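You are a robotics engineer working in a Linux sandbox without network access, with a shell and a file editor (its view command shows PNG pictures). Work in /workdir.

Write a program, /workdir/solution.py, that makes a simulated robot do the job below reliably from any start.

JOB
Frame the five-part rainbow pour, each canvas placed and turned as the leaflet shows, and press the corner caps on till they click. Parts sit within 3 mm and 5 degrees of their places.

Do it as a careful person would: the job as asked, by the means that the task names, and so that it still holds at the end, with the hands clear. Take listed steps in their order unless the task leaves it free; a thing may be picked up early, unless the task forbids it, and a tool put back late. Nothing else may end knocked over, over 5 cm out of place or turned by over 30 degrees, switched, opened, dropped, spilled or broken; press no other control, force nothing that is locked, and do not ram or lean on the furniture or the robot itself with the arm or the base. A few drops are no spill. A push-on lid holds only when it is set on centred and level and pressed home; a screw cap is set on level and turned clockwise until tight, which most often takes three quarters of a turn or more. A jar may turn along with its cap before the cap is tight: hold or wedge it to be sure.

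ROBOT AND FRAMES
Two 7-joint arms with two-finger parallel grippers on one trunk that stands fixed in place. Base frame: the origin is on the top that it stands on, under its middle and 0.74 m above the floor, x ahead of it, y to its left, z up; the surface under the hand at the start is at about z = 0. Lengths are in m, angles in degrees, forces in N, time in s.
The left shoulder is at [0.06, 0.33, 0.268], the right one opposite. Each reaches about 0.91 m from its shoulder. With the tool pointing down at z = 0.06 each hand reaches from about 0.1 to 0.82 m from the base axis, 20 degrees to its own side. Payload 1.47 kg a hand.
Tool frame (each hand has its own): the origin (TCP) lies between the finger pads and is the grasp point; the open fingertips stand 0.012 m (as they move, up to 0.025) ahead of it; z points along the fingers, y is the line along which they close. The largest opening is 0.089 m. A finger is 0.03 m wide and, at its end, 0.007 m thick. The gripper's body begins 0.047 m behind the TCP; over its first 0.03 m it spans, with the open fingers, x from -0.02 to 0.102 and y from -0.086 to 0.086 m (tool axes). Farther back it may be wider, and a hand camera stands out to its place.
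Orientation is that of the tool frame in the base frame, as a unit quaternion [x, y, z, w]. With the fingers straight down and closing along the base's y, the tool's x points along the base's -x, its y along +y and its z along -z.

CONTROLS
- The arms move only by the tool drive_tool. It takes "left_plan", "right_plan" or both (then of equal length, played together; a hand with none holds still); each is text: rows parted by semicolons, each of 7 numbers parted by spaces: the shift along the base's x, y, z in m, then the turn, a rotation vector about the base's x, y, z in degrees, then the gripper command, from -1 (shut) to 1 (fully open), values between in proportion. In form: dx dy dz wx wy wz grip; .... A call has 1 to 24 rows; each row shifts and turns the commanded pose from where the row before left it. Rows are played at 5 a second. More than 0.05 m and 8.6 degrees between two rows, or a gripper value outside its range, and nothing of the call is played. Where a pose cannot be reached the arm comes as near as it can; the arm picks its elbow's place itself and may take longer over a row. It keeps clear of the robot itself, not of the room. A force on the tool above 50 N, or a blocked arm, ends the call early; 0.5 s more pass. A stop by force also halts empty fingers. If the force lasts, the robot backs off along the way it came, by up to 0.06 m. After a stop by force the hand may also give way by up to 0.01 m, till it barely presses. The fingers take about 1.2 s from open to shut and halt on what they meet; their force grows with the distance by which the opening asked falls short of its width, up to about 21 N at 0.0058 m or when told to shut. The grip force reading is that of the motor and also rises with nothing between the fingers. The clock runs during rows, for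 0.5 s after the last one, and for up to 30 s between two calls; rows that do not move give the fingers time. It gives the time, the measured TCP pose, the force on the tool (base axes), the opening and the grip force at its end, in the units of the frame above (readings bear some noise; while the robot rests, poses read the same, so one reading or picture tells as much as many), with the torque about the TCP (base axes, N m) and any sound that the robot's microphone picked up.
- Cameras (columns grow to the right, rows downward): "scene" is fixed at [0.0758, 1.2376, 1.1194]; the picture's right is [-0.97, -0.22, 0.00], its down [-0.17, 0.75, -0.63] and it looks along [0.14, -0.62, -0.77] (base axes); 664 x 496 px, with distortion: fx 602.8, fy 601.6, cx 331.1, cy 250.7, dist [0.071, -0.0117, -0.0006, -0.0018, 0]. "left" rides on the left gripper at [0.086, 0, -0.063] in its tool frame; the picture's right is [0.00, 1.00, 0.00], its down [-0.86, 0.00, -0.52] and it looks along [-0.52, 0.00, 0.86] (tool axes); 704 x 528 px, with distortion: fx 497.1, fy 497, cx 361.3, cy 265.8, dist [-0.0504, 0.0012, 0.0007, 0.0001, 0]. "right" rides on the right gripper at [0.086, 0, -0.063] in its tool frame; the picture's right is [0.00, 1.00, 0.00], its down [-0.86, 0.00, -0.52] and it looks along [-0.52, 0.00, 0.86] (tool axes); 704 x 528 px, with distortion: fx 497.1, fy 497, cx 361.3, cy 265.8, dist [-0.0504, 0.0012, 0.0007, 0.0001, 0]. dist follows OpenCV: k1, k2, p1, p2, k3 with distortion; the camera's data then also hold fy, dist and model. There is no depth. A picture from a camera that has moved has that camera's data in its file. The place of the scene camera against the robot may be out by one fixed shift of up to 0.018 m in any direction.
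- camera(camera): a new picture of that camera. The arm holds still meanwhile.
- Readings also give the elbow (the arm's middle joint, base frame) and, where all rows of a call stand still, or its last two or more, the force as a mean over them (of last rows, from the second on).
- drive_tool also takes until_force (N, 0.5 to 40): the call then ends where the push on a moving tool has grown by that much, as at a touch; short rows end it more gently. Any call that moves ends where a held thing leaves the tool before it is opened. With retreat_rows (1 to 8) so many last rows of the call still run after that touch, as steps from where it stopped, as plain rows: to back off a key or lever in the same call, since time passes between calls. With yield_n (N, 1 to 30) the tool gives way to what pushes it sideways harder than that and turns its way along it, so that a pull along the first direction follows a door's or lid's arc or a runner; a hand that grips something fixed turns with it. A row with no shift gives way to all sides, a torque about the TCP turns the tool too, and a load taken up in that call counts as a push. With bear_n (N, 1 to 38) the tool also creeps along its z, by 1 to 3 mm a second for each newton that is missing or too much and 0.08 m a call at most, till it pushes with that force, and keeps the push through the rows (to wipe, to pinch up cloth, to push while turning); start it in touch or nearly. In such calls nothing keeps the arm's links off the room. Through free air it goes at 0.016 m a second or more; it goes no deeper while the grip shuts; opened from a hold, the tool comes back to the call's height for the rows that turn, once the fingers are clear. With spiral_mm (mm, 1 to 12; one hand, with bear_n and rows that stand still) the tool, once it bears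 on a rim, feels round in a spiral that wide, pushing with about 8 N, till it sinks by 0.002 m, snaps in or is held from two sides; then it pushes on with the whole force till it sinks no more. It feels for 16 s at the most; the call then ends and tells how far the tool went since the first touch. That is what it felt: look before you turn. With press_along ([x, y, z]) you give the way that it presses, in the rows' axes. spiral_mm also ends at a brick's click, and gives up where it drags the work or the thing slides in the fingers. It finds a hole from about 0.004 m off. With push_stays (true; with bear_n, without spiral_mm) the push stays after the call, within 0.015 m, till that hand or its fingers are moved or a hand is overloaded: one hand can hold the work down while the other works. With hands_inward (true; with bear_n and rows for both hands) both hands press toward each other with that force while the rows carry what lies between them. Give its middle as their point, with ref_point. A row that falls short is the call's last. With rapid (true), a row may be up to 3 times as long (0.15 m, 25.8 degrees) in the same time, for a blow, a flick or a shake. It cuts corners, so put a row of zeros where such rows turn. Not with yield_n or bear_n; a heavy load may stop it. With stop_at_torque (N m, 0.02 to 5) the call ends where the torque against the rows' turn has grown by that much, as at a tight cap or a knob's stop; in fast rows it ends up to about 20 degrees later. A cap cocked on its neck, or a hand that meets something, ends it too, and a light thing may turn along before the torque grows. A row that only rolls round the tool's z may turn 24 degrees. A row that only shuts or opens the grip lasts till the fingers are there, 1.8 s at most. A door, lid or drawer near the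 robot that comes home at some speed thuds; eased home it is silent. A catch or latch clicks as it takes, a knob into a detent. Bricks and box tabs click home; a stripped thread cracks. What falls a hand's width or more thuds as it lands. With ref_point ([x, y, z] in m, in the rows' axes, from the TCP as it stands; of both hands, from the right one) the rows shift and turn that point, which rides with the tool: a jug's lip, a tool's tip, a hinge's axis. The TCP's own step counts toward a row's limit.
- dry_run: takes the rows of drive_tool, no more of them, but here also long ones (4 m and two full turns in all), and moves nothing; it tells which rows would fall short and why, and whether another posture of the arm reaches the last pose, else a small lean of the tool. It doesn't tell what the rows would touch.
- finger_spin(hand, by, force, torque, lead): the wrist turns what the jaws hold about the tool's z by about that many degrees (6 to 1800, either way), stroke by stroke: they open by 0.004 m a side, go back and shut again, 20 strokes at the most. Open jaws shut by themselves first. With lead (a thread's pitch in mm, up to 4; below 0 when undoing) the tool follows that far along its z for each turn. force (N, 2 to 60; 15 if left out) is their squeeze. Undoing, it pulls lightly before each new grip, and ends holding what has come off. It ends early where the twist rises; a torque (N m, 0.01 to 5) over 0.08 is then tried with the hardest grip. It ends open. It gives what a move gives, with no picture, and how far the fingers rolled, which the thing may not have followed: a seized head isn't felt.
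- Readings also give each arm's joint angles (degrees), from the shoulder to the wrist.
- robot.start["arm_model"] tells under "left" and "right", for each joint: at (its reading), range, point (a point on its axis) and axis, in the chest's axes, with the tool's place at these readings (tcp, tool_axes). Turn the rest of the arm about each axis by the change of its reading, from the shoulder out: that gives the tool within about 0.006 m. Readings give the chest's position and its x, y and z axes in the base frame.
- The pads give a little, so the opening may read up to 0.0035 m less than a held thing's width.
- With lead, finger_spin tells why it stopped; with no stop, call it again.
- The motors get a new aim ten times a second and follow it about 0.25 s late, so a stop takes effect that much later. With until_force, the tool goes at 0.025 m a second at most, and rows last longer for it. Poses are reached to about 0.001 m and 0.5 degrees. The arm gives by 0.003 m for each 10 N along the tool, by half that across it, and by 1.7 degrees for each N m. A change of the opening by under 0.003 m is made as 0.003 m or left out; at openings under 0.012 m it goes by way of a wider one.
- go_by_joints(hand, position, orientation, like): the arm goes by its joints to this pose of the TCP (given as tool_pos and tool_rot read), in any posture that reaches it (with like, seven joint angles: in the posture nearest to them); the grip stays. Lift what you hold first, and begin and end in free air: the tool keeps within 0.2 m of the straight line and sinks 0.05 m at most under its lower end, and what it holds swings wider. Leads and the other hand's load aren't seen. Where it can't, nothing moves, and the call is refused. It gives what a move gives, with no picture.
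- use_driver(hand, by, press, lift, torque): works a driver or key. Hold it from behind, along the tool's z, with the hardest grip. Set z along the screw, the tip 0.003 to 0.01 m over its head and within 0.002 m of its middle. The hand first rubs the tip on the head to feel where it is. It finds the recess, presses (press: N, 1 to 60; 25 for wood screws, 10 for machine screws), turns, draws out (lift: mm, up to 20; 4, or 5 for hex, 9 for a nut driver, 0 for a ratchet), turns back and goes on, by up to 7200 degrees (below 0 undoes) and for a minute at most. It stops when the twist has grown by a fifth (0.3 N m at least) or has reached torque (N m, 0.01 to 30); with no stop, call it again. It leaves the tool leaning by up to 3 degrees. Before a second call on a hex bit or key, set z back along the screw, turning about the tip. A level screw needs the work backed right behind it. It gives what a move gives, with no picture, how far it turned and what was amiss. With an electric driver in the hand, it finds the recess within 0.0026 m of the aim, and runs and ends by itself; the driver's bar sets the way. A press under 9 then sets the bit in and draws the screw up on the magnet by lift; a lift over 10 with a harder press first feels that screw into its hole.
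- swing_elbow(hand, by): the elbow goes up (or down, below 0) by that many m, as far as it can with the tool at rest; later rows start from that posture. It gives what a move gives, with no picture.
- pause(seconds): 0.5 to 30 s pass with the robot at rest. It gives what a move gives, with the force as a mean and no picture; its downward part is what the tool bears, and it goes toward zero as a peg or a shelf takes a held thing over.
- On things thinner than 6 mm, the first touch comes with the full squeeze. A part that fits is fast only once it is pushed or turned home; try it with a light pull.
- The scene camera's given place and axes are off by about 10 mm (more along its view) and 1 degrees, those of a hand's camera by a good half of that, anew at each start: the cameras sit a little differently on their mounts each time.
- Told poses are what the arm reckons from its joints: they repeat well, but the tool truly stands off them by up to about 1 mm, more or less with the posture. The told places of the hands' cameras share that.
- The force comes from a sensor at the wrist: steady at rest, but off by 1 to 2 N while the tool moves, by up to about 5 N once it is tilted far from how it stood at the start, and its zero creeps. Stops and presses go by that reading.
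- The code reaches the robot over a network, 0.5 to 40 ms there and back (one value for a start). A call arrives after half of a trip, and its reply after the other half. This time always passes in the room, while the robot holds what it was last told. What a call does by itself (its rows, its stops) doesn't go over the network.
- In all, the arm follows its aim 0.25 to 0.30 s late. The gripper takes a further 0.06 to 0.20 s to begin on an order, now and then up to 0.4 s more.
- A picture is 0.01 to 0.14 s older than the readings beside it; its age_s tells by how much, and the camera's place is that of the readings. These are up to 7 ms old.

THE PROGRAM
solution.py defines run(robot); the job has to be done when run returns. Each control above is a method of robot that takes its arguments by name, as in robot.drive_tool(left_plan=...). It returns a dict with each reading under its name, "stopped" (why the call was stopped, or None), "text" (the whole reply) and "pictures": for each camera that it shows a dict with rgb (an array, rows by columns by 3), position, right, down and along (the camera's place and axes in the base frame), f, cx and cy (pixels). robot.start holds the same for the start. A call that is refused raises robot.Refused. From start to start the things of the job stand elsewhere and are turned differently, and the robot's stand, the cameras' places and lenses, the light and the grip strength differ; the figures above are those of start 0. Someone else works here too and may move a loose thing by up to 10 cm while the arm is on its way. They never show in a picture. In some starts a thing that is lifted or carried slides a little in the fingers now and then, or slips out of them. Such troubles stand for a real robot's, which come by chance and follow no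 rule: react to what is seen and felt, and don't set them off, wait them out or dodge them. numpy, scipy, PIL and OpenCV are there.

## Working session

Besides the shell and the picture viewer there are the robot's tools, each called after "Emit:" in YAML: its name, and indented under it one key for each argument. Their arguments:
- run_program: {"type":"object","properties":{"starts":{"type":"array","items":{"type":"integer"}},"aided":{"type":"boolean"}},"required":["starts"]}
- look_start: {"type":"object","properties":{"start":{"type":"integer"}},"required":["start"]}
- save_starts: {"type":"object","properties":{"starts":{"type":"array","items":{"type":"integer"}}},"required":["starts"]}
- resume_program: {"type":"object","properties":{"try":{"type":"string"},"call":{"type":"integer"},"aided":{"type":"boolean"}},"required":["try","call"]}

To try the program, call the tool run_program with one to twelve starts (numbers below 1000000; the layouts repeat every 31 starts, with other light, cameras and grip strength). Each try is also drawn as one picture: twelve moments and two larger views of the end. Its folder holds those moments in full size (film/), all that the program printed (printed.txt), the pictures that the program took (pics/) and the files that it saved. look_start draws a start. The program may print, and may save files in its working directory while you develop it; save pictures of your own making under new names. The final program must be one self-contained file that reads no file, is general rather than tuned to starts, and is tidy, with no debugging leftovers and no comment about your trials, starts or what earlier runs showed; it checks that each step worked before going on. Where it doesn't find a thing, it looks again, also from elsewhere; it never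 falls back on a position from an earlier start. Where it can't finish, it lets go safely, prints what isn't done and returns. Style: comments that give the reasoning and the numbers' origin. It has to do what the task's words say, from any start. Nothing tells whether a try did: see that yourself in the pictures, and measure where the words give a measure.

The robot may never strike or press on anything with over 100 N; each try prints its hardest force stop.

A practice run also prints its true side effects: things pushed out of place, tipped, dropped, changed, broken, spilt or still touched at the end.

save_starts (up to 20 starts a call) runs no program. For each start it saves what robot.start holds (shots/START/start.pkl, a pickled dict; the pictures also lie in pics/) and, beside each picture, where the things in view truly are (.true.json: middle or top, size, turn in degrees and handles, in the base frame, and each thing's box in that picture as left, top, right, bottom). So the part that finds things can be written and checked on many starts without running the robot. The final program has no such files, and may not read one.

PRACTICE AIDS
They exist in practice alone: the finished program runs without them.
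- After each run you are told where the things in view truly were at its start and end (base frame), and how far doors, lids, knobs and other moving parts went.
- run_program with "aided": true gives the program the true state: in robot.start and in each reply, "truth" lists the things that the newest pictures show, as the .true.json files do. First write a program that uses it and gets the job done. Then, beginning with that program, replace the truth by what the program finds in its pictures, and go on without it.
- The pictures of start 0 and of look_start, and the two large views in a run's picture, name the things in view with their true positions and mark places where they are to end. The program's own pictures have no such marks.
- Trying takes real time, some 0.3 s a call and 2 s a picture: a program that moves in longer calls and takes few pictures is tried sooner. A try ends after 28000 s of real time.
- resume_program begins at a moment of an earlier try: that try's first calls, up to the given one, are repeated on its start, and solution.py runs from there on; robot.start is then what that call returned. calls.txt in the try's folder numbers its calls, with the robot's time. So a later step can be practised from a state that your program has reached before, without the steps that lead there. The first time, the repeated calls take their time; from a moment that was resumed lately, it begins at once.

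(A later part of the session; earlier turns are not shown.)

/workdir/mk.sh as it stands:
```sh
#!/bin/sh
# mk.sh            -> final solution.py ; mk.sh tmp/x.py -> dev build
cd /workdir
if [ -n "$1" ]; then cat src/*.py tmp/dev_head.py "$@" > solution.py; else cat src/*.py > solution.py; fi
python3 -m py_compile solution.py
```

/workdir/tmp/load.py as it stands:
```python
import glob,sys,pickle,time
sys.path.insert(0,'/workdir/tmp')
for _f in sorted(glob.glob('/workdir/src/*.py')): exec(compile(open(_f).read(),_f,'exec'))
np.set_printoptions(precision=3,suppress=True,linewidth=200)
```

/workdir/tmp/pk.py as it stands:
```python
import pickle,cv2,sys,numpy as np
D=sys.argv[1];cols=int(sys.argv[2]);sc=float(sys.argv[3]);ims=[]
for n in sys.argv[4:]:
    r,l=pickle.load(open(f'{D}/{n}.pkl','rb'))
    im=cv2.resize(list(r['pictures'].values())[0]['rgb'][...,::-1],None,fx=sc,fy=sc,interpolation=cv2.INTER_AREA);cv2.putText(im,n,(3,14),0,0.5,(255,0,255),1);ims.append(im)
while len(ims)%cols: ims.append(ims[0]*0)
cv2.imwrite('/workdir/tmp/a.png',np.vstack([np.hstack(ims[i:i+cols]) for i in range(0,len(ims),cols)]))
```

```bash
cd /workdir && cat src/80_job.py tmp/dev_head.py tmp/e_job.py tmp/off.py tmp/lg.sh
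```

```text
# ---------------------------------------------------------------- fitting the parts

# How high over its seat a part first meets its block or pins, and the turns that leave it alike.
ENTRY = {"canvas": BLOCK_TOP - BOARD_TOP, "long rail": PIN_TOP - BOARD_TOP,
         "short rail": PIN_TOP - BOARD_TOP - RAIL_HEIGHT / 2,
         "cap": PIN_TOP - BOARD_TOP - RAIL_HEIGHT}
# How high over its seat it is let go. A canvas only sinks over its block once it has sprung back
# from the grip; a cap slips on freely till 2 mm are left, and would then slide in the fingers.
RELEASE = {"canvas": ENTRY["canvas"] - MM, "long rail": 0.5 * MM, "short rail": 0.5 * MM,
           "cap": 2.5 * MM}
ALIKE = {"canvas": (0,), "long rail": (0, 180), "short rail": (0, 180), "cap": range(0, 360, 30)}
PROUD = 1.5 * MM  # a cap stands this high till it is pressed


def rubs_on_pins(shape):
    """Small moves that bring a part's holes over their pins, in groups with a check after each."""
    if not shape.holes:  # a cap: a spiral with 1.2 mm between its points and between its turns
        return [[pose(0.19 * MM * a * rot(2, a)[0])] for a in np.sqrt(12.6 * np.arange(20))]
    turn = max(1.4 * MM / shape.holes[1][0], 0.55 * DEG)  # the arm's least turn is 0.5 degrees
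    return [[ALONE], [flat(0, 0, s * turn) for s in (1, 1, -1, -1, 0)],
            [flat(0, s * 1.3 * MM) for s in (1, 1, -1, -1, 0)]]


class Assembly(Handling):
    """Sets parts into their seats on the board."""

    def places(self, part, seat):
        return [self.table.board.pose @ seat.pose @ flat(0, 0, turn * DEG)
                for turn in ALIKE[part.kind]]

    def sight(self, arm, on_board):
        """Measure the held part and the board in one picture, so that the camera's own errors
        drop out, and return the part's place."""
        view, table = arm.look(), self.table
        if not self.check_hold(arm, view):
            raise Setback(f"the {arm.part.name} does not lie in the fingers as it should")
        self.check_board(view)
        place = table.board.pose @ on_board
        if arm.part.kind == "cap":  # by now, little but the pin itself shows of the board
            pin = fit([view], [(PIN_END, ALONE)], place, spread(1, 1))
            trace("pin", pin.share, (inv(place) @ pin.pose)[:3, 3] / MM, pin.pose[:3, 3] / MM)
            if pin.share > 0.6:
                place = pin.pose
        return place

    def set_in(self, arm, seat, place):
        part, on_board = arm.part, inv(self.table.board.pose) @ place
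        self.hover(arm, part, Grasp(0, inv(arm.hold)), place)
        place = self.sight(arm, on_board)
        for along in (0, 1, -1, 2, -2, 0, 3, -3)[:3 if part.kind == "cap" else None]:
            arm.drive(raised(place, ENTRY[part.kind] + 0.014) @ inv(arm.hold))  # pin just in sight
            place = entered = self.sight(arm, on_board) @ flat(along * MM, 0)
            if part.kind != "canvas":  # a block's rounded edges take a canvas from 2 mm off
                entered = self.ease(arm, place, ENTRY[part.kind], rubs_on_pins(part.shape))
            if entered is not None:
                break
        else:
            raise Setback(f"the {part.name} does not find its way onto the pins")
        if part.kind == "short rail":  # its shoulders can catch on the long rails' laps
            entered = self.ease(arm, entered, RAIL_HEIGHT / 2,
                                [[flat(along * MM, 0)] for along in (0, 1, -1, 2, -2, 3, -3)])
            if entered is None:
                raise Setback("the short rail does not go between the long ones")
        arm.feel(raised(entered, RELEASE[part.kind]) @ inv(arm.hold), 6)
        height = (inv(place) @ arm.pose @ arm.hold)[2, 3]
        trace("down", (inv(place) @ arm.pose @ arm.hold)[:3, 3] / MM)
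        if height > RELEASE[part.kind] + 3.5 * MM:
            raise Setback(f"the {part.name} does not go down into its place")
        if part.kind == "long rail":  # set outward against its pins, it leaves the short rails room
            outward = self.table.board.pose[:3, 1] * np.sign(seat.pose[1, 3])
            arm.drive(pose(0.9 * MM * outward) @ arm.aim)
        self.let_go(arm)
        self.check_seat(part, seat, on_board, arm.look())

    def ease(self, arm, place, height, rubs):
        """Ease the held part past what it meets at a height; returns where it got by, or None.

        A hole takes its pin from about 0.7 mm off, and the arm misses its aim by nearly as much.
        So the part is lowered by 2 mm more, and as long as it bears on something, it is rubbed
        about under that light push. Once it hangs free, 2 mm more have to be free as well.
        """
        above, on = raised(place, height + 3.5 * MM), raised(place, height - 2.2 * MM)
        free = arm.line_up(above @ inv(arm.hold))
        trace("above", (inv(above) @ arm.pose @ arm.hold)[:3, 3] / MM)
        for rub in rubs:
            for goals, most in (([on @ move for move in rub], 1.0),
                                ([raised(on @ rub[-1], -2 * MM)], 1.6)):
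                load = arm.weigh(*(goal @ inv(arm.hold) for goal in goals)) - free
                trace("peck" if most == 1 else " deep", rub[-1][:2, 3] / MM, (inv(on) @ arm.pose @ arm.hold)[:3, 3] / MM, load[:3] @ place[:3, :3], load[3:] @ place[:3, 1])
                # Resting, the readings scatter by 0.3 N and 0.04 N m. A pin that the hole's wall
                # leans on bears some load by friction; one end of a rail shows best by its torque.
                most += 0.5 * norm(load[:2])
                tipping = abs(load[3:] @ place[:3, 1]) * (arm.part.kind != "cap")
                if load[2] > most or tipping > 0.11 * most:
                    break
            else:
                return pose(0.4 * MM * load[:3] * (1, 1, 0)) @ place @ rub[-1]  # eased off the wall
        arm.drive(above @ rub[-1] @ inv(arm.hold))
        return None

    def check_seat(self, part, seat, on_board, view):
        """See whether the part's outline lies in its seat; if not, it has to be looked for."""
        self.check_board(view)
        place = raised(self.table.board.pose @ on_board, PROUD * (part.kind == "cap"))
        turn = 0 if part.kind == "cap" else 0.07 / part.shape.half.max()
        result = self.table.measure(part, [view], spread(1.2, 1.2, 0.6, yaw=turn), place)
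        trace("seat", result.share, between(place, result.pose)[0] / MM)
        part.pose = result.pose
        if result.share < 0.7 or not self.count_in(part, seat):
            self.table.lose(part)
            raise Setback(f"the {part.name} is not seen to sit in its place")

    def count_in(self, part, seat):
        """Take a part as seated if no corner of it is more than the task's 3 mm off."""
        table, proud = self.table, PROUD * (part.kind == "cap" and not seat.pressed)
        corners = box_corners(part.shape.centre, part.shape.half * (UP if part.kind == "cap" else 1))
        for place in self.places(part, seat):
            play = inv(raised(place, proud)) @ part.pose
            if norm(carry(play, corners) - corners).max() < 3 * MM:
                x, y = np.clip(play[:2, 3], -0.6 * MM, 0.6 * MM)  # all that blocks and pins allow
                seat.part, part.pose = part, place @ flat(x, y, z=proud)
                table.seated[part] = inv(table.board.pose) @ part.pose
                return True
        return False

    def press(self, seat):
        """Press a cap home with the shut fingertips, harder and harder till it clicks."""
        cap = seat.part
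        _, arm, way, _ = self.best_move(cap, [cap.pose], ways=presses())
        if arm is None:
            raise Setback("no arm gets at a cap to press it")
        arm.grip(GRIPS["cap"].loose)
        self.hover(arm, cap, way, cap.pose)
        view = arm.look()
        self.check_board(view)
        seen = self.table.measure(cap, [view], spread(1, 1, 0.5))
        goal = (seen.pose if seen.share > 0.6 else cap.pose) @ way.tool
        arm.grip(0)
        high, clicks = arm.aim, arm.clicks
        arm.drive(raised(goal, 0.01))
        free, force, top = arm.line_up(raised(goal, 4 * MM))[:3], np.zeros(3), goal
        # Push fits take up to 35 N, and the robot stops by itself at 50 N. The arm gives by
        # 0.4 mm a newton along the tool; giving way sideways keeps the push straight.
        for _ in range(20):
            goal = pose((*(0.12 * MM * force[:2]), -min(2.5, 0.4 * (45 - norm(force))) * MM)) @ goal
            force = arm.weigh(goal)[:3] - free
            trace("press", way.cost, (arm.pose - top)[:3, 3] / MM, force)
            if arm.clicks > clicks or norm(force) > 42:
                break
        arm.drive(raised(arm.pose, 6 * MM), high)
        if arm.clicks == clicks:
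            raise Setback("a cap did not click")
        seat.pressed = True
        self.table.seated[cap] = seat.pose


# ---------------------------------------------------------------- the job

class Job:
    def __init__(self, robot):
        self.room, readings = Room(), dict(robot.start)
        self.arms = [Arm(robot, side, self.room, readings) for side in ("left", "right")]
        self.arms[0].other, self.arms[1].other = self.arms[::-1]
        self.room.widen([arm.pose[:3, 3] for arm in self.arms])
        self.table = Table(self.arms, self.room)
        self.hands = Assembly(self.table)
        self.steps = leaflet_steps()
        self.surveyed = False

    def open_seats(self):
        """The seats still to be done in the leaflet's earliest unfinished step."""
        steps = ([seat for seat in step if not seat.done] for step in self.steps)
        return next((seats for seats in steps if seats), [])

    def survey(self):
        table = self.table
        if self.room.leaflet is None:  # till it is found, the hands stay above its height
            for arm in self.arms:
                arm.drive(raised(arm.aim, max(LEAFLET[2] + 0.07 - arm.aim[2, 3], 0)), step=0.04)
        self.find_board()
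        for arm in self.arms:
            if not arm.calibrated:
                table.calibrate(arm)
        table.search(table.parts, reuse=True)
        self.surveyed = True

    def find_board(self):
        board = self.table.board
        if board.pose is None:
            if not self.table.search([board]):
                raise Setback("the board or the leaflet is not to be found")
            # The bare board is the same both ways round: its top is the side toward the leaflet's.
            if not self.table.seated and abs(wrap(yaw_of(inv(self.room.leaflet) @ board.pose))) > np.pi / 2:
                self.table.put(board, board.pose @ flat(0, 0, np.pi))

    def advance(self):
        """Do the next thing that the state of the table calls for."""
        table, hands = self.table, self.hands
        hands.costs.clear()
        for arm in self.arms:
            self.free_hand(arm)
        if not self.surveyed:
            self.survey()
        self.find_board()
        seats = self.open_seats()
        for seat in seats:
            if seat.part:
                return hands.press(seat)
        parts = [p for p in table.parts if p not in table.seated and p.name in [s.name for s in seats]]
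        for part in parts:
            if part.pose is None:
                around = (table.board.pose if part.last_seen is None else part.last_seen)[:2, 3]
                if not table.search([part], around):
                    raise Setback(f"a {part.name} is not to be found")
        pairs = [(part, seat) for part in parts for seat in seats if part.name == seat.name]
        moves = [hands.best_move(part, [part.pose], hands.places(part, seat)) for part, seat in pairs]
        (cost, arm, grasp, places), (part, seat) = min(zip(moves, pairs), key=lambda m: m[0][0])
        if cost > 3:
            take, give = hands.best_move(part, [part.pose]), hands.best_move(part, hands.places(part, seat))
            trace("relay?", cost, take[0], give[0])
            if not np.isfinite(take[0] + give[0]):
                raise Setback(f"no arm gets at the {part.name} or its place")
            if cost > take[0] + give[0] + 3:  # worth laying it down and taking it anew
                place = hands.free_place(part, [take[1:3], give[1:3]])
                trace("== relay", part.name, take[1].side, give[1].side, place[:2, 3])
                hands.pick(take[1], part, take[2])
                return hands.lay_down(take[1], place)
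        trace("==", part.name, arm.side, cost, grasp.cost)
        hands.pick(arm, part, grasp)
        hands.set_in(arm, seat, places[1])

    def free_hand(self, arm):
        """After a setback: lift the hand clear, and lay down what it still holds."""
        if arm.part and not arm.holds:
            arm.part.last_seen, arm.part = arm.pose, None
        if not arm.part and arm.opening < arm.width - MM:
            arm.grip(arm.width + 0.01)
        if arm.pose[2, 3] < 0.085:
            arm.drive(raised(arm.aim, 0.1 - arm.aim[2, 3]))
        if arm.part:
            self.hands.lay_down(arm, self.hands.free_place(arm.part, [(arm, Grasp(0, inv(arm.hold)))]))

    def finish(self):
        for arm in self.arms:
            try:
                self.free_hand(arm)
                arm.travel(arm.rest())
            except Setback as setback:
                print("While clearing the hands:", setback)
        left = [seat.name for step in self.steps for seat in step if not seat.done]
        print("Not done: " + ", ".join(left) if left else "The frame is finished.")


def run(robot):
    job, setbacks = Job(robot), 0
    while job.open_seats() and setbacks < 6:
        try:
            job.advance()
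        except Setback as setback:
            print("Setback:", setback)
            setbacks += 1
    job.finish()

# ======== DEV
import pickle, time
np.set_printoptions(precision=2, suppress=True, linewidth=200)
TRUTH={};NV=[0];JOB=[]
def allparts(t): return [t.board,t.tape]+t.parts
def dump(j):
    P=allparts(j.table);ix=lambda p:None if p is None else P.index(p)
    return dict(parts=[(p.pose,p.last_seen) for p in P],seated={ix(p):o for p,o in j.table.seated.items()},top=j.table.top,room=dict(j.room.__dict__),surveyed=j.surveyed,
      arms=[dict(mount=a.mount,calibrated=a.calibrated,aim=a.aim,opening=a.opening,hold=a.hold,part=ix(a.part),refused=list(a.refused)) for a in j.arms],seats=[(ix(s.part),s.pressed) for st in j.steps for s in st])
def restore(j,d):
    P=allparts(j.table);ob=lambda i:None if i is None else P[i]
    for p,(a,b) in zip(P,d['parts']): p.pose,p.last_seen=a,b
    j.table.seated={P[i]:o for i,o in d['seated'].items()};j.table.top=d['top'];j.room.__dict__.update(d['room']);j.surveyed=d['surveyed']
    for a,x in zip(j.arms,d['arms']): a.__dict__.update(x);a.part=ob(x['part'])
    for s,(i,pr) in zip([s for st in j.steps for s in st],d['seats']): s.part,s.pressed=ob(i),pr
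def tname(t): return t['name'].replace(' mini','').replace('frame ','').replace('corner ','').replace('backboard','board').replace('masking ','')
class Spy:
    def __init__(s,r): s.r=r;s.start=r.start;s.Refused=r.Refused;s.last=r.start;s.n=0
    def __getattr__(s,k):
        def f(**a):
            try: r=getattr(s.r,k)(**a)
            except s.Refused as e: print('   REFUSED',k,np.round(a.get('position',0),3),np.round(a.get('like',0)),'from',s.last[a.get('hand','left')+'_joint angles'],str(e)[:200]);raise
            s.n+=1
            if k=='camera':
                pickle.dump((r,dict(s.last,state=dump(JOB[0]) if JOB else None,call=s.n)),open(f'v{NV[0]}.pkl','wb'));NV[0]+=1
                for t in r.get('truth') or []: TRUTH[tname(t),tuple(t['centre'])]=t
            else: s.last=r
            return r
        return f
def setup(robot):
    robot=Spy(robot);room=Room();rd=dict(robot.start);arms=[Arm(robot,s,room,rd) for s in('left','right')];arms[0].other,arms[1].other=arms[::-1]
    room.widen([a.pose[:3,3] for a in arms]);return robot,room,arms,Table(arms,room)
def report(table):
    o=[]
    for p in [table.board]+table.parts:
        c=[t for (n,_),t in TRUTH.items() if n==p.name]
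        if p.pose is None: o.append(p.name+' MISSING')
        elif c:
            e=min(norm(p.pose[:2,3]-t['centre'][:2]) for t in c);o.append('%.1f'%(e/MM) if e<.003 else '%s OFF %.0f'%(p.name,e/MM))
    print('errors',' '.join(o))
def trace(*a): print('   v%d'%(NV[0]-1),*[('%.2f'%x if isinstance(x,float) else x) for x in a])
def begin(robot):
    robot,room,arms,table=setup(robot)
    for a in arms: a.drive(raised(a.aim,max(0.34-a.aim[2,3],0)))
    table.search([table.board])
    for a in arms:
        table.calibrate(a);d=inv(MOUNT)@a.mount;print(d[:3,3]/MM,between(np.eye(4),d)[1]/DEG,table.board.pose[:2,3]/MM,yaw_of(table.board.pose)/DEG)
    table.search(table.parts,reuse=True);print('views',NV[0],'clock',robot.last['clock']);report(table)
    if abs(wrap(yaw_of(table.board.pose)-yaw_of(room.leaflet)))>np.pi/2: table.put(table.board,table.board.pose@flat(0,0,np.pi))
    return robot,room,arms,table
def extra(l): return [x for x in l['text'].split('\n') if not x.startswith(('left_','right_','chest','clock')) and 'allow' not in x]
_run=run;_init=Job.__init__;_adv=Job.advance;STATES={}
def init(j,robot):
    import glob
    _init(j,robot);JOB[:]=[j]
    if robot.start['clock']>1:  # resumed: newest state that was saved at this clock and pose
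        for f in sorted(glob.glob('/workdir/runs/*/states.pkl'))[::-1]:
            c=[d for (t,l,r),d in pickle.load(open(f,'rb')).items() if abs(t-robot.start['clock'])<15 and norm(np.array(l+r)-(robot.start['left_tool_pos']+robot.start['right_tool_pos']))<.002]
            if c: restore(j,c[-1]);print('resumed from',f);break
        else: raise SystemExit('no state')
def adv(j):
    l=j.arms[0].readings;STATES[l['clock'],tuple(l['left_tool_pos']),tuple(l['right_tool_pos'])]=dump(j);pickle.dump(STATES,open('states.pkl','wb'))
    trace('advance call',j.arms[0].robot.n,'t',l['clock']);return _adv(j)
Job.__init__=init;Job.advance=adv
def run(robot):
    import io,sys,traceback
    out=sys.stdout;sys.stdout=open('log.txt','w',buffering=1);t=time.process_time()
    if 'left_tool_pos' not in robot.start: robot.start=robot.pause(seconds=.5)
    try: _run(Spy(robot))
    except Exception: traceback.print_exc(file=sys.stdout)
    sys.stdout=out;L=[l for l in open('log.txt').read().split('\n') if l and not l.startswith(('   v','   REF','A view'))];print('\n'.join(l[:110] for l in L[-6:]),'cpu %.0f'%(time.process_time()-t))
exec(open('/workdir/tmp/load.py').read())
from lay import layout
class FA:
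    def __init__(s,side): s.side=side;s.mount=MOUNT.copy();s.chain=Chain(side);s.calibrated=False
def mkview(pic,l,arm):
    h=arm.side;arm.pose=pose(l[h+'_tool_pos'],Rotation.from_quat(l[h+'_tool_rot']).as_matrix());arm.width=l[h+'_grip_width'];B=[]
    for s in('left','right'):
        c=Chain(s);b=list(zip(c.balls(np.array(l[s+'_joint angles'])*DEG*c.signs,l[s+'_grip_width']),RADII));B+=b[:-9] if s==h else b
    return View(pic,arm,B)
def loadview(f,arms):
    r,l=pickle.load(open(f,'rb'));h=list(r['pictures'])[0];return mkview(r['pictures'][h],l,arms[h])
PAL=np.zeros((256,3),'u1')
for i in range(256):
    cs=[c for b,c in((PLAIN,(200,200,200)),(DARK,(70,70,70)),(WOOD,(40,100,170)),(RED,(0,0,255)),(YELLOW,(0,255,255)),(GREEN,(0,200,0)),(BLUE,(255,0,0)),(PURPLE,(200,0,160))) if i&b]
    if cs: PAL[i]=np.mean(cs,0)
def draw(im,v,shape,T,col=(0,255,0)):
    _,u,_=outline_in(v,[(shape,np.eye(4))],inv(v.camera)@T,[])
    for p in u: cv2.circle(im,tuple(np.rint(p).astype(int)),1,col,-1)
def sheet(ims,cols,sc,f='/workdir/tmp/a.png'):
    ims=[cv2.resize(i,None,fx=sc,fy=sc,interpolation=cv2.INTER_AREA) for i in ims]
    while len(ims)%cols: ims.append(ims[0]*0)
    cv2.imwrite(f,np.vstack([np.hstack(ims[i:i+cols]) for i in range(0,len(ims),cols)]))
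def tname(t): return t['name'].replace(' mini','').replace('frame ','').replace('corner ','').replace('backboard','board').replace('masking ','')
exec(open('/workdir/tmp/dev_head.py').read())
class NoRobot:
    class Refused(Exception): pass
def at(d,s,n):
    """job and view as they stood at picture n of run d"""
    r,l=pickle.load(open(f'/workdir/runs/{d:03d}_start{s}/v{n}.pkl','rb'));R=NoRobot();R.start=l;R.camera=lambda camera:r
    j=Job(R);restore(j,l['state']);a=[a for a in j.arms if a.side in r['pictures']][0];j.truth=r.get('truth');return j,a,a.look()
def zoom(v,things,c,half=80,sc=4):
    u=np.clip(np.rint(v.pixels(np.array([c]))[0]).astype(int),half,np.array(v.size)-half)-half
    im=cv2.resize(v.rgb[u[1]:u[1]+2*half,u[0]:u[0]+2*half,::-1],None,fx=sc,fy=sc,interpolation=cv2.INTER_CUBIC)
    for p in outline_in(v,things,inv(v.camera),[])[1]: cv2.circle(im,tuple(np.rint((p-u+.5)*sc-.5).astype(int)),1,(0,255,0),-1)
    return im
#!/bin/sh
# lg.sh RUN START [regex] [width]
cat /workdir/runs/$(printf %03d $1)_start$2/log.txt | sed 's/  */ /g;s/\[ /[/g;s/ \]/]/g' | grep -E "${3:-.}" | cut -c1-${4:-150}
```

```bash
cd /workdir && sed -i 's/setbacks < 6/setbacks < 8/' src/80_job.py && ./mk.sh tmp/e_job.py
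```

```text
(no output)
```

Emit:
run_program:
  starts: [0,20,11,8]
  aided: true

```text
start 0: the program ran to its end; ended at 553 s after 389 calls; force stops 0; side effects: none; picture: runs/025_start0/film.png
truly, at the start (base frame, m): frame backboard middle [0.314, 0.348, 0.02], turned -92.0 degrees; red mini canvas middle [0.384, -0.228, 0.008], turned -111.0 degrees; yellow mini canvas middle [0.277, 0.618, 0.008], turned -114.0 degrees; green mini canvas middle [0.53, -0.106, 0.008], turned 5.0 degrees; blue mini canvas middle [0.189, 0.76, 0.008], turned -28.0 degrees; purple mini canvas middle [0.477, 0.656, 0.008], turned 180.0 degrees; long frame rail middle [0.466, 0.331, 0.01], turned -91.0 degrees; short frame rail middle [0.137, 0.478, 0.01], turned 103.0 degrees; long frame rail middle [0.504, 0.395, 0.01], turned -90.0 degrees; short frame rail middle [0.207, 0.024, 0.01], turned -10.0 degrees; corner cap middle [0.316, -0.135, 0.008], turned -27.0 degrees; corner cap middle [0.372, 0.093, 0.008], turned -117.0 degrees; corner cap middle [0.452, 0.022, 0.008], turned -63.0 degrees; masking tape middle [0.72, -0.26, 0.013], turned -70.0 degrees
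truly, at the end (base frame, m): frame backboard middle [0.314, 0.348, 0.02], turned -92.0 degrees; red mini canvas middle [0.319, 0.483, 0.019], turned -92.0 degrees; yellow mini canvas middle [0.317, 0.416, 0.019], turned -92.0 degrees; green mini canvas middle [0.314, 0.348, 0.019], turned -92.0 degrees; blue mini canvas middle [0.312, 0.28, 0.019], turned -92.0 degrees; purple mini canvas middle [0.31, 0.212, 0.019], turned -92.0 degrees; long frame rail middle [0.39, 0.346, 0.021], turned -92.0 degrees; short frame rail middle [0.308, 0.162, 0.021], turned -2.0 degrees; long frame rail middle [0.24, 0.351, 0.021], turned -92.0 degrees; short frame rail middle [0.321, 0.534, 0.021], turned -2.0 degrees; corner cap middle [0.316, -0.135, 0.008], turned -27.0 degrees; corner cap middle [0.383, 0.16, 0.039], turned -89.0 degrees; corner cap middle [0.262, 0.076, 0.008], turned -180.0 degrees; corner cap middle [0.514, 0.119, 0.008], turned 2.0 degrees
Setback: the fingers did not close on the cap
Setback: the cap is no longer where it was
Setback: left arm: stopped in row 4 (left hand): the held thing left the tool; the commanded pose is now the m
Setback: the cap is no longer where it was
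Setback: the cap is no longer where it was
Not done: cap, cap, cap cpu 49

start 20: the program ran to its end; ended at 219 s after 149 calls; force stops 0; side effects: none; picture: runs/025_start20/film.png
truly, at the start (base frame, m): frame backboard middle [0.216, 0.277, 0.02], turned -91.0 degrees; red mini canvas middle [0.189, -0.05, 0.008], turned 104.0 degrees; yellow mini canvas middle [0.151, 0.74, 0.008], turned -123.0 degrees; green mini canvas middle [0.038, -0.122, 0.008], turned 115.0 degrees; blue mini canvas middle [0.242, 0.613, 0.008], turned -57.0 degrees; purple mini canvas middle [0.394, 0.521, 0.008], turned -19.0 degrees; long frame rail middle [0.359, 0.247, 0.01], turned -86.0 degrees; short frame rail middle [0.204, 0.52, 0.01], turned 7.0 degrees; long frame rail middle [0.417, 0.245, 0.01], turned -93.0 degrees; short frame rail middle [0.15, -0.244, 0.01], turned -4.0 degrees; corner cap middle [0.311, -0.001, 0.008], turned 154.0 degrees; corner cap middle [0.406, -0.004, 0.008], turned 150.0 degrees; corner cap middle [0.336, -0.117, 0.008], turned -44.0 degrees; corner cap middle [0.289, -0.048, 0.008], turned 40.0 degrees; frame leaflet middle [0.604, 0.196, 0.133], turned -78.0 degrees
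truly, at the end (base frame, m): frame backboard middle [0.216, 0.277, 0.02], turned -91.0 degrees; red mini canvas middle [0.218, 0.413, 0.019], turned -91.0 degrees; yellow mini canvas middle [0.217, 0.346, 0.019], turned -91.0 degrees; green mini canvas middle [0.038, -0.122, 0.008], turned 115.0 degrees; blue mini canvas middle [0.215, 0.209, 0.019], turned -91.0 degrees; purple mini canvas middle [0.214, 0.141, 0.019], turned -91.0 degrees; long frame rail middle [0.359, 0.247, 0.01], turned -86.0 degrees; short frame rail middle [0.204, 0.52, 0.01], turned 7.0 degrees; long frame rail middle [0.417, 0.245, 0.01], turned -93.0 degrees; short frame rail middle [0.15, -0.244, 0.01], turned -4.0 degrees; corner cap middle [0.311, -0.001, 0.008], turned 154.0 degrees; corner cap middle [0.406, -0.004, 0.008], turned 150.0 degrees; corner cap middle [0.336, -0.117, 0.008], turned -44.0 degrees; corner cap middle [0.289, -0.048, 0.008], turned 40.0 degrees
Setback: the left arm has no free path
Setback: the left arm has no free path
Setback: the left arm has no free path
Setback: the left arm has no free path
Setback: the left arm has no free path
Not done: green canvas, long rail, long rail, short rail, short rail, cap, cap, cap, cap cpu 39

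start 11: the program ran to its end; ended at 319 s after 224 calls; force stops 0; side effects: none; picture: runs/025_start11/film.png
truly, at the start (base frame, m): frame backboard middle [0.235, 0.231, 0.02], turned -85.0 degrees; yellow mini canvas middle [0.348, 0.725, 0.008], turned -78.0 degrees; green mini canvas middle [0.406, -0.024, 0.008], turned -164.0 degrees; blue mini canvas middle [0.351, 0.609, 0.008], turned 108.0 degrees; purple mini canvas middle [0.543, 0.568, 0.008], turned -45.0 degrees; long frame rail middle [0.368, 0.242, 0.01], turned -89.0 degrees; short frame rail middle [0.163, 0.563, 0.01], turned -4.0 degrees; long frame rail middle [0.437, 0.309, 0.01], turned -86.0 degrees; corner cap middle [0.08, 0.02, 0.008], turned 118.0 degrees; corner cap middle [0.498, -0.051, 0.008], turned 179.0 degrees; corner cap middle [0.474, 0.031, 0.008], turned 10.0 degrees; frame leaflet middle [0.614, 0.224, 0.133], turned -93.0 degrees; masking tape middle [0.67, -0.31, 0.013], turned -70.0 degrees
truly, at the end (base frame, m): frame backboard middle [0.235, 0.231, 0.02], turned -85.0 degrees; red mini canvas middle [0.218, -0.122, 0.008], turned 133.0 degrees; yellow mini canvas middle [0.348, 0.725, 0.008], turned -78.0 degrees; green mini canvas middle [0.235, 0.231, 0.019], turned -85.0 degrees; blue mini canvas middle [0.241, 0.163, 0.019], turned -85.0 degrees; purple mini canvas middle [0.248, 0.096, 0.019], turned -85.0 degrees; short frame rail middle [0.163, 0.563, 0.01], turned -4.0 degrees; corner cap middle [0.08, 0.02, 0.008], turned 118.0 degrees
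Setback: left arm: stopped in row 3 (left hand): the held thing left the tool; the commanded pose is now the m
Setback: the purple canvas is no longer where it was
Setback: the blue canvas is no longer where it was
Setback: left arm: stopped in row 4 (left hand): the held thing left the tool; the commanded pose is now the m
Setback: the yellow canvas is no longer where it was
Not done: red canvas, yellow canvas, long rail, long rail, short rail, short rail, cap, cap, cap, cap cpu 39

start 8: the program ran to its end; ended at 239 s after 173 calls; force stops 0; side effects: fr yellow is still touched; picture: runs/025_start8/film.png
truly, at the start (base frame, m): frame backboard middle [0.305, 0.2, 0.02], turned -90.0 degrees; red mini canvas middle [0.526, -0.191, 0.008], turned -167.0 degrees; yellow mini canvas middle [0.166, 0.43, 0.008], turned -177.0 degrees; green mini canvas middle [0.331, -0.109, 0.008], turned -114.0 degrees; blue mini canvas middle [0.298, 0.684, 0.008], turned 121.0 degrees; purple mini canvas middle [0.391, 0.476, 0.008], turned 101.0 degrees; long frame rail middle [0.421, 0.207, 0.01], turned 89.0 degrees; short frame rail middle [0.523, 0.517, 0.01], turned -81.0 degrees; long frame rail middle [0.474, 0.211, 0.01], turned -90.0 degrees; short frame rail middle [0.347, -0.028, 0.01], turned -6.0 degrees; corner cap middle [0.241, -0.223, 0.008], turned -97.0 degrees; corner cap middle [0.432, -0.202, 0.008], turned 164.0 degrees; corner cap middle [0.141, -0.158, 0.008], turned -51.0 degrees; corner cap middle [0.475, -0.024, 0.008], turned -11.0 degrees; frame leaflet middle [0.656, 0.149, 0.133], turned -90.0 degrees; masking tape middle [0.72, -0.36, 0.013], turned -70.0 degrees
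truly, at the end (base frame, m): frame backboard middle [0.305, 0.2, 0.02], turned -90.0 degrees; red mini canvas middle [0.305, 0.336, 0.019], turned -90.0 degrees; yellow mini canvas middle [0.166, 0.43, 0.073], turned -178.0 degrees; green mini canvas middle [0.305, 0.2, 0.019], turned -90.0 degrees; blue mini canvas middle [0.304, 0.132, 0.019], turned -90.0 degrees; purple mini canvas middle [0.305, 0.064, 0.019], turned -90.0 degrees; long frame rail middle [0.421, 0.207, 0.01], turned 89.0 degrees; short frame rail middle [0.523, 0.517, 0.01], turned -81.0 degrees; long frame rail middle [0.474, 0.211, 0.01], turned -90.0 degrees; short frame rail middle [0.347, -0.028, 0.01], turned -6.0 degrees; corner cap middle [0.241, -0.223, 0.008], turned -97.0 degrees; corner cap middle [0.432, -0.202, 0.008], turned 164.0 degrees; corner cap middle [0.141, -0.158, 0.008], turned -51.0 degrees; corner cap middle [0.475, -0.024, 0.008], turned -11.0 degrees
Setback: the red canvas is no longer where it was
Setback: the red canvas is no longer where it was
Setback: the red canvas is no longer where it was
Setback: the robot refused a posture of the left arm
While clearing the hands: the robot refused a posture of the left arm
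Not done: yellow canvas, long rail, long rail, short rail, short rail, cap, cap, cap, cap cpu 24
```

```bash
cd /workdir; for s in 0 20 11 8; do echo "#### $s"; tmp/lg.sh 25 $s 'Setback|==|relay|REFUSED|viewpoint|Not done' 130; done
```

```text
#### 0
 REFUSED go_by_joints [-0.04 0.12 0.43] [-59. -98. 2. 90. 4. 157. 5.] from [17.1, -75.8, 22.5, 106.1, -6.5, 120.9, 84.5] it found 
A viewpoint is left out: the robot refused a posture of the left arm
 REFUSED go_by_joints [0.11 -0.17 0.46] [-109. -96. 3. 98. -5. 147. 7.] from [-95.7, -61.5, 0.9, 90.3, -5.3, 146.3, -5.0] it found
A viewpoint is left out: the robot refused a posture of the right arm
 v32 == yellow canvas left 1.30 0
Setback: the yellow canvas is no longer where it was
 v34 == yellow canvas left 1.30 0
 v38 == purple canvas left 1.36 0
 v42 == blue canvas left 1.40 0
 v46 == red canvas left 1.65 0
 v50 == green canvas left 1.80 0
 v54 == long rail left 1.15 0
 v59 relay? 4.39 0.57 3.69
 v59 == long rail left 4.39 2.50
 v64 == short rail left 1.20 0
 v68 relay? 3.05 2.28 0.61
 v68 == short rail left 3.05 1.30
 v72 == cap left 1.17 0
 v77 == cap left 1.17 0
Setback: left arm: stopped (left hand): the held thing left the tool; the commanded pose is now the measured one
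 v80 == cap left 1.16 0
Setback: the cap is no longer where it was
 v82 == cap left 1.16 0
Setback: the fingers did not close on the cap
 v84 == cap left 1.16 0
Setback: the cap is no longer where it was
 v86 == cap left 1.16 0
Setback: left arm: stopped in row 4 (left hand): the held thing left the tool; the commanded pose is now the measured one
 v88 == cap left 1.16 0
Setback: the cap is no longer where it was
 v90 == cap left 1.16 0
Setback: the cap is no longer where it was
Not done: cap, cap, cap
#### 20
 v20 == purple canvas left 1.47 0
 v24 == blue canvas left 2.59 0.90
 v28 relay? 3.28 0.63 2.31
 v28 == yellow canvas left 3.28 1.40
 v32 relay? 4.68 0.62 2.04
 v32 == red canvas left 4.68 0
Setback: the red canvas is no longer where it was
 v35 relay? 4.68 0.62 2.04
 v35 == red canvas left 4.68 0
 REFUSED go_by_joints [0.22 0.41 0.1] [70. -69. -64. 165. 120. -77. 55.] from [69.9, -34.3, -32.2, 154.1, 57.2, -18.6, 72.9] it fo
Setback: the robot refused a posture of the left arm
 v37 relay? 3.36 0.63 2.04
 v37 == red canvas left 3.36 1.40
 v41 relay? 5.62 4.95 2.30
 v41 == green canvas left 5.62 2.50
Setback: the left arm has no free path
 v41 relay? 5.62 4.95 2.30
 v41 == green canvas left 5.62 2.50
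Setback: the left arm has no free path
 v41 relay? 5.62 4.95 2.30
 v41 == green canvas left 5.62 2.50
Setback: the left arm has no free path
 v41 relay? 5.62 4.95 2.30
 v41 == green canvas left 5.62 2.50
Setback: the left arm has no free path
 v41 relay? 5.62 4.95 2.30
 v41 == green canvas left 5.62 2.50
Setback: the left arm has no free path
 v41 relay? 5.62 4.95 2.30
 v41 == green canvas left 5.62 2.50
Setback: the left arm has no free path
Not done: green canvas, long rail, long rail, short rail, short rail, cap, cap, cap, cap
#### 11
 v18 == purple canvas left 1.31 0
Setback: left arm: stopped in row 4 (left hand): the held thing left the tool; the commanded pose is now the measured one
 v20 == purple canvas left 1.32 0
Setback: left arm: stopped in row 4 (left hand): the held thing left the tool; the commanded pose is now the measured one
 v22 == purple canvas left 1.32 0
Setback: left arm: stopped in row 4 (left hand): the held thing left the tool; the commanded pose is now the measured one
 REFUSED go_by_joints [0.03 0.21 0.44] [-60. -82. -6. 115. 15. 154. -108.] from [-68.2, -63.5, -5.2, 139.2, 5.7, 106.9, -50.3] it 
A viewpoint is left out: the robot refused a posture of the left arm
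 REFUSED go_by_joints [0.14 -0.01 0.49] [69. -33. 7. 109. -1. 85. 78.] from [98.7, -73.9, 16.5, 113.6, 9.8, 149.6, 139.8] it found
A viewpoint is left out: the robot refused a posture of the left arm
 REFUSED go_by_joints [0.01 -0.41 0.34] [54. -96. 7. 138. -4. 149. 139.] from [23.6, -63.5, 7.7, 127.5, -15.3, 121.9, 113.4] it fo
A viewpoint is left out: the robot refused a posture of the right arm
A viewpoint is left out: the left arm has no free path
 v40 == purple canvas left 1.32 0
Setback: left arm: stopped in row 3 (left hand): the held thing left the tool; the commanded pose is now the measured one
 v42 == purple canvas left 1.31 0
Setback: the purple canvas is no longer where it was
 v44 == purple canvas left 1.31 0
 v48 == blue canvas left 1.46 0
Setback: the blue canvas is no longer where it was
 v50 == blue canvas left 1.46 0
Setback: left arm: stopped in row 4 (left hand): the held thing left the tool; the commanded pose is now the measured one
 v52 == blue canvas left 1.46 0
 v56 == green canvas left 2.33 0.90
 v60 == yellow canvas left 2.85 1.40
Setback: the yellow canvas is no longer where it was
Not done: red canvas, yellow canvas, long rail, long rail, short rail, short rail, cap, cap, cap, cap
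#### 8
 v15 == purple canvas left 1.17 0
Setback: the fingers did not close on the purple canvas
 v17 == blue canvas left 1.19 0
Setback: the blue canvas is no longer where it was
 v19 == blue canvas left 1.19 0
Setback: the blue canvas is no longer where it was
 v21 == blue canvas left 1.19 0
Setback: the blue canvas is no longer where it was
 v23 == blue canvas left 1.19 0
 v27 == purple canvas left 1.24 0
 v31 == green canvas left 1.34 0
 v35 == red canvas left 2.04 0
Setback: the red canvas is no longer where it was
 v39 == red canvas left 2.04 0
Setback: the red canvas is no longer where it was
 v41 == red canvas left 2.04 0
Setback: the red canvas is no longer where it was
 v43 == red canvas left 2.04 0
 v47 relay? 4.82 3.47 0.80
 v47 == yellow canvas left 4.82 0
 REFUSED go_by_joints [0.44 0.38 0.21] [25. -40. -26. 169. 67. -6. 65.] from [35.9, -47.5, -52.4, 168.3, 134.6, -55.0, 116.6] it f
Setback: the robot refused a posture of the left arm
 REFUSED go_by_joints [0.42 0.61 0.23] [-1. -24. -26. 155. 67. -9. 39.] from [35.9, -47.5, -52.4, 168.3, 134.6, -55.0, 116.6] it f
Not done: yellow canvas, long rail, long rail, short rail, short rail, cap, cap, cap, cap
```

```bash
cd /workdir && tmp/lg.sh 25 0 . 140 | sed -n '/v72 == cap/,$p'; grep -n "" runs/025_start0/calls.txt | sed -n '318,360p' | cut -c1-200; python3 tmp/pk.py runs/025_start0 4 0.5 v78 v79 v80 v81 v82 v83 v84 v85 v87 v88 v89 v90
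```

```text
 v72 == cap left 1.17 0
 v74 hold 1.00 [-0.32 0.08 0.01 -0. 0. -0.]
 v74 board 0.95 [1.1 0.23 -0.05 0.03]
 v74 alone 0.92 [-0.22 -0.22 -0.02 -0.03] [314.3 347.95 0.02] -91.96
 v74 pin 0.83 [-0.13 -0.07 0.] [382.76 159.43 30.52]
 v75 hold 1.00 [-0.06 0.01 0.06 -0. 0. 0.]
 v75 board 0.90 [0.12 0.21 -0.2 0.08]
 v75 alone 0.82 [0.28 0.39 0.03 0.01] [314.7 348.54 -0.14] -91.87
 v75 pin 0.58 [0.03 -0.38 0.] [383.6 159.81 30.36]
 v75 above [0.16 -0.43 0.28]
 v75 peck [0. -0.] [0.28 -0.68 1.08] [-1.05 -1.64 2.6] 0.04
 v75 peck [-0.62 0.27] [0.18 -0.58 0.98] [-0.72 -2.52 2.4] 0.01
 v75 peck [0.29 0.91] [-0.35 -0.13 0.07] [-1.37 -4.15 1.3] 0.04
 v75 deep [0.29 0.91] [-0.2 0.09 -1.73] [-0.96 -4.23 1.5] 0.05
 v75 down [0.07 -0.63 2.18]
 v76 board 0.90 [-0.07 -0.19 0.22 -0.07]
 v76 alone 0.56 [-0.11 0.2 -0.01 -0.] [314.51 348.55 0.06] -91.94
 v76 seat 0.98 [0.4 -0.38 0.05]
 v76 advance call 320 t 450.60
 v77 board 0.80 [-0.27 -0.08 -0.22 0.02]
 v77 alone 0.81 [0.06 0.66 0.04 0.02] [314.42 348.93 -0.11] -91.89
 v77 press 0.00 [0.68 -0.02 0.71] [-3.4 1.6 8.1]
 v77 press 0.00 [0.58 0.08 0.61] [-3.2 1.4 11.2]
 v77 press 0.00 [0.38 0.28 -0.39] [-5.7 3. 16.5]
 v77 advance call 329 t 462.40
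 v77 == cap left 1.17 0
Setback: left arm: stopped (left hand): the held thing left the tool; the commanded pose is now the measured one
 v78 advance call 337 t 473.20
 v80 == cap left 1.16 0
Setback: the cap is no longer where it was
 v81 advance call 345 t 486.30
 v82 == cap left 1.16 0
Setback: the fingers did not close on the cap
 v83 advance call 354 t 500.10
 v84 == cap left 1.16 0
Setback: the cap is no longer where it was
 v85 advance call 362 t 512.60
 v86 == cap left 1.16 0
Setback: left arm: stopped in row 4 (left hand): the held thing left the tool; the commanded pose is now the measured one
 v87 advance call 372 t 529.70
 v88 == cap left 1.16 0
Setback: the cap is no longer where it was
 v89 advance call 378 t 539.10
 v90 == cap left 1.16 0
Setback: the cap is no longer where it was
Not done: cap, cap, cap
318:318 449.2 s drive_tool
319:319 450.6 s drive_tool
320:320 450.6 s camera
321:321 453.4 s go_by_joints
322:322 453.4 s camera
323:323 454.8 s drive_tool
324:324 455.9 s drive_tool
325:325 457.3 s drive_tool
326:326 458.7 s drive_tool
327:327 459.9 s drive_tool
328:328 461.0 s drive_tool
329:329 462.4 s drive_tool
330:330 465.1 s go_by_joints
331:331 466.4 s drive_tool
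332:332 466.4 s camera
333:333 467.6 s drive_tool
334:334 469.2 s drive_tool
335:335 470.4 s drive_tool
336:336 471.7 s drive_tool
337:337 473.2 s go_by_joints
338:338 475.9 s go_by_joints
339:339 477.9 s drive_tool
340:340 477.9 s camera
341:341 479.9 s go_by_joints
342:342 479.9 s camera
343:343 483.2 s drive_tool
344:344 486.3 s go_by_joints
345:345 486.3 s camera
346:346 488.7 s go_by_joints
347:347 490.4 s drive_tool
348:348 490.4 s camera
349:349 493.8 s drive_tool
350:350 496.1 s go_by_joints
351:351 496.1 s camera
352:352 497.3 s drive_tool
353:353 498.9 s drive_tool
354:354 500.1 s drive_tool
355:355 501.0 s drive_tool
356:356 502.4 s drive_tool
357:357 505.1 s go_by_joints
358:358 506.7 s drive_tool
359:359 506.7 s camera
360:360 509.7 s drive_tool
```

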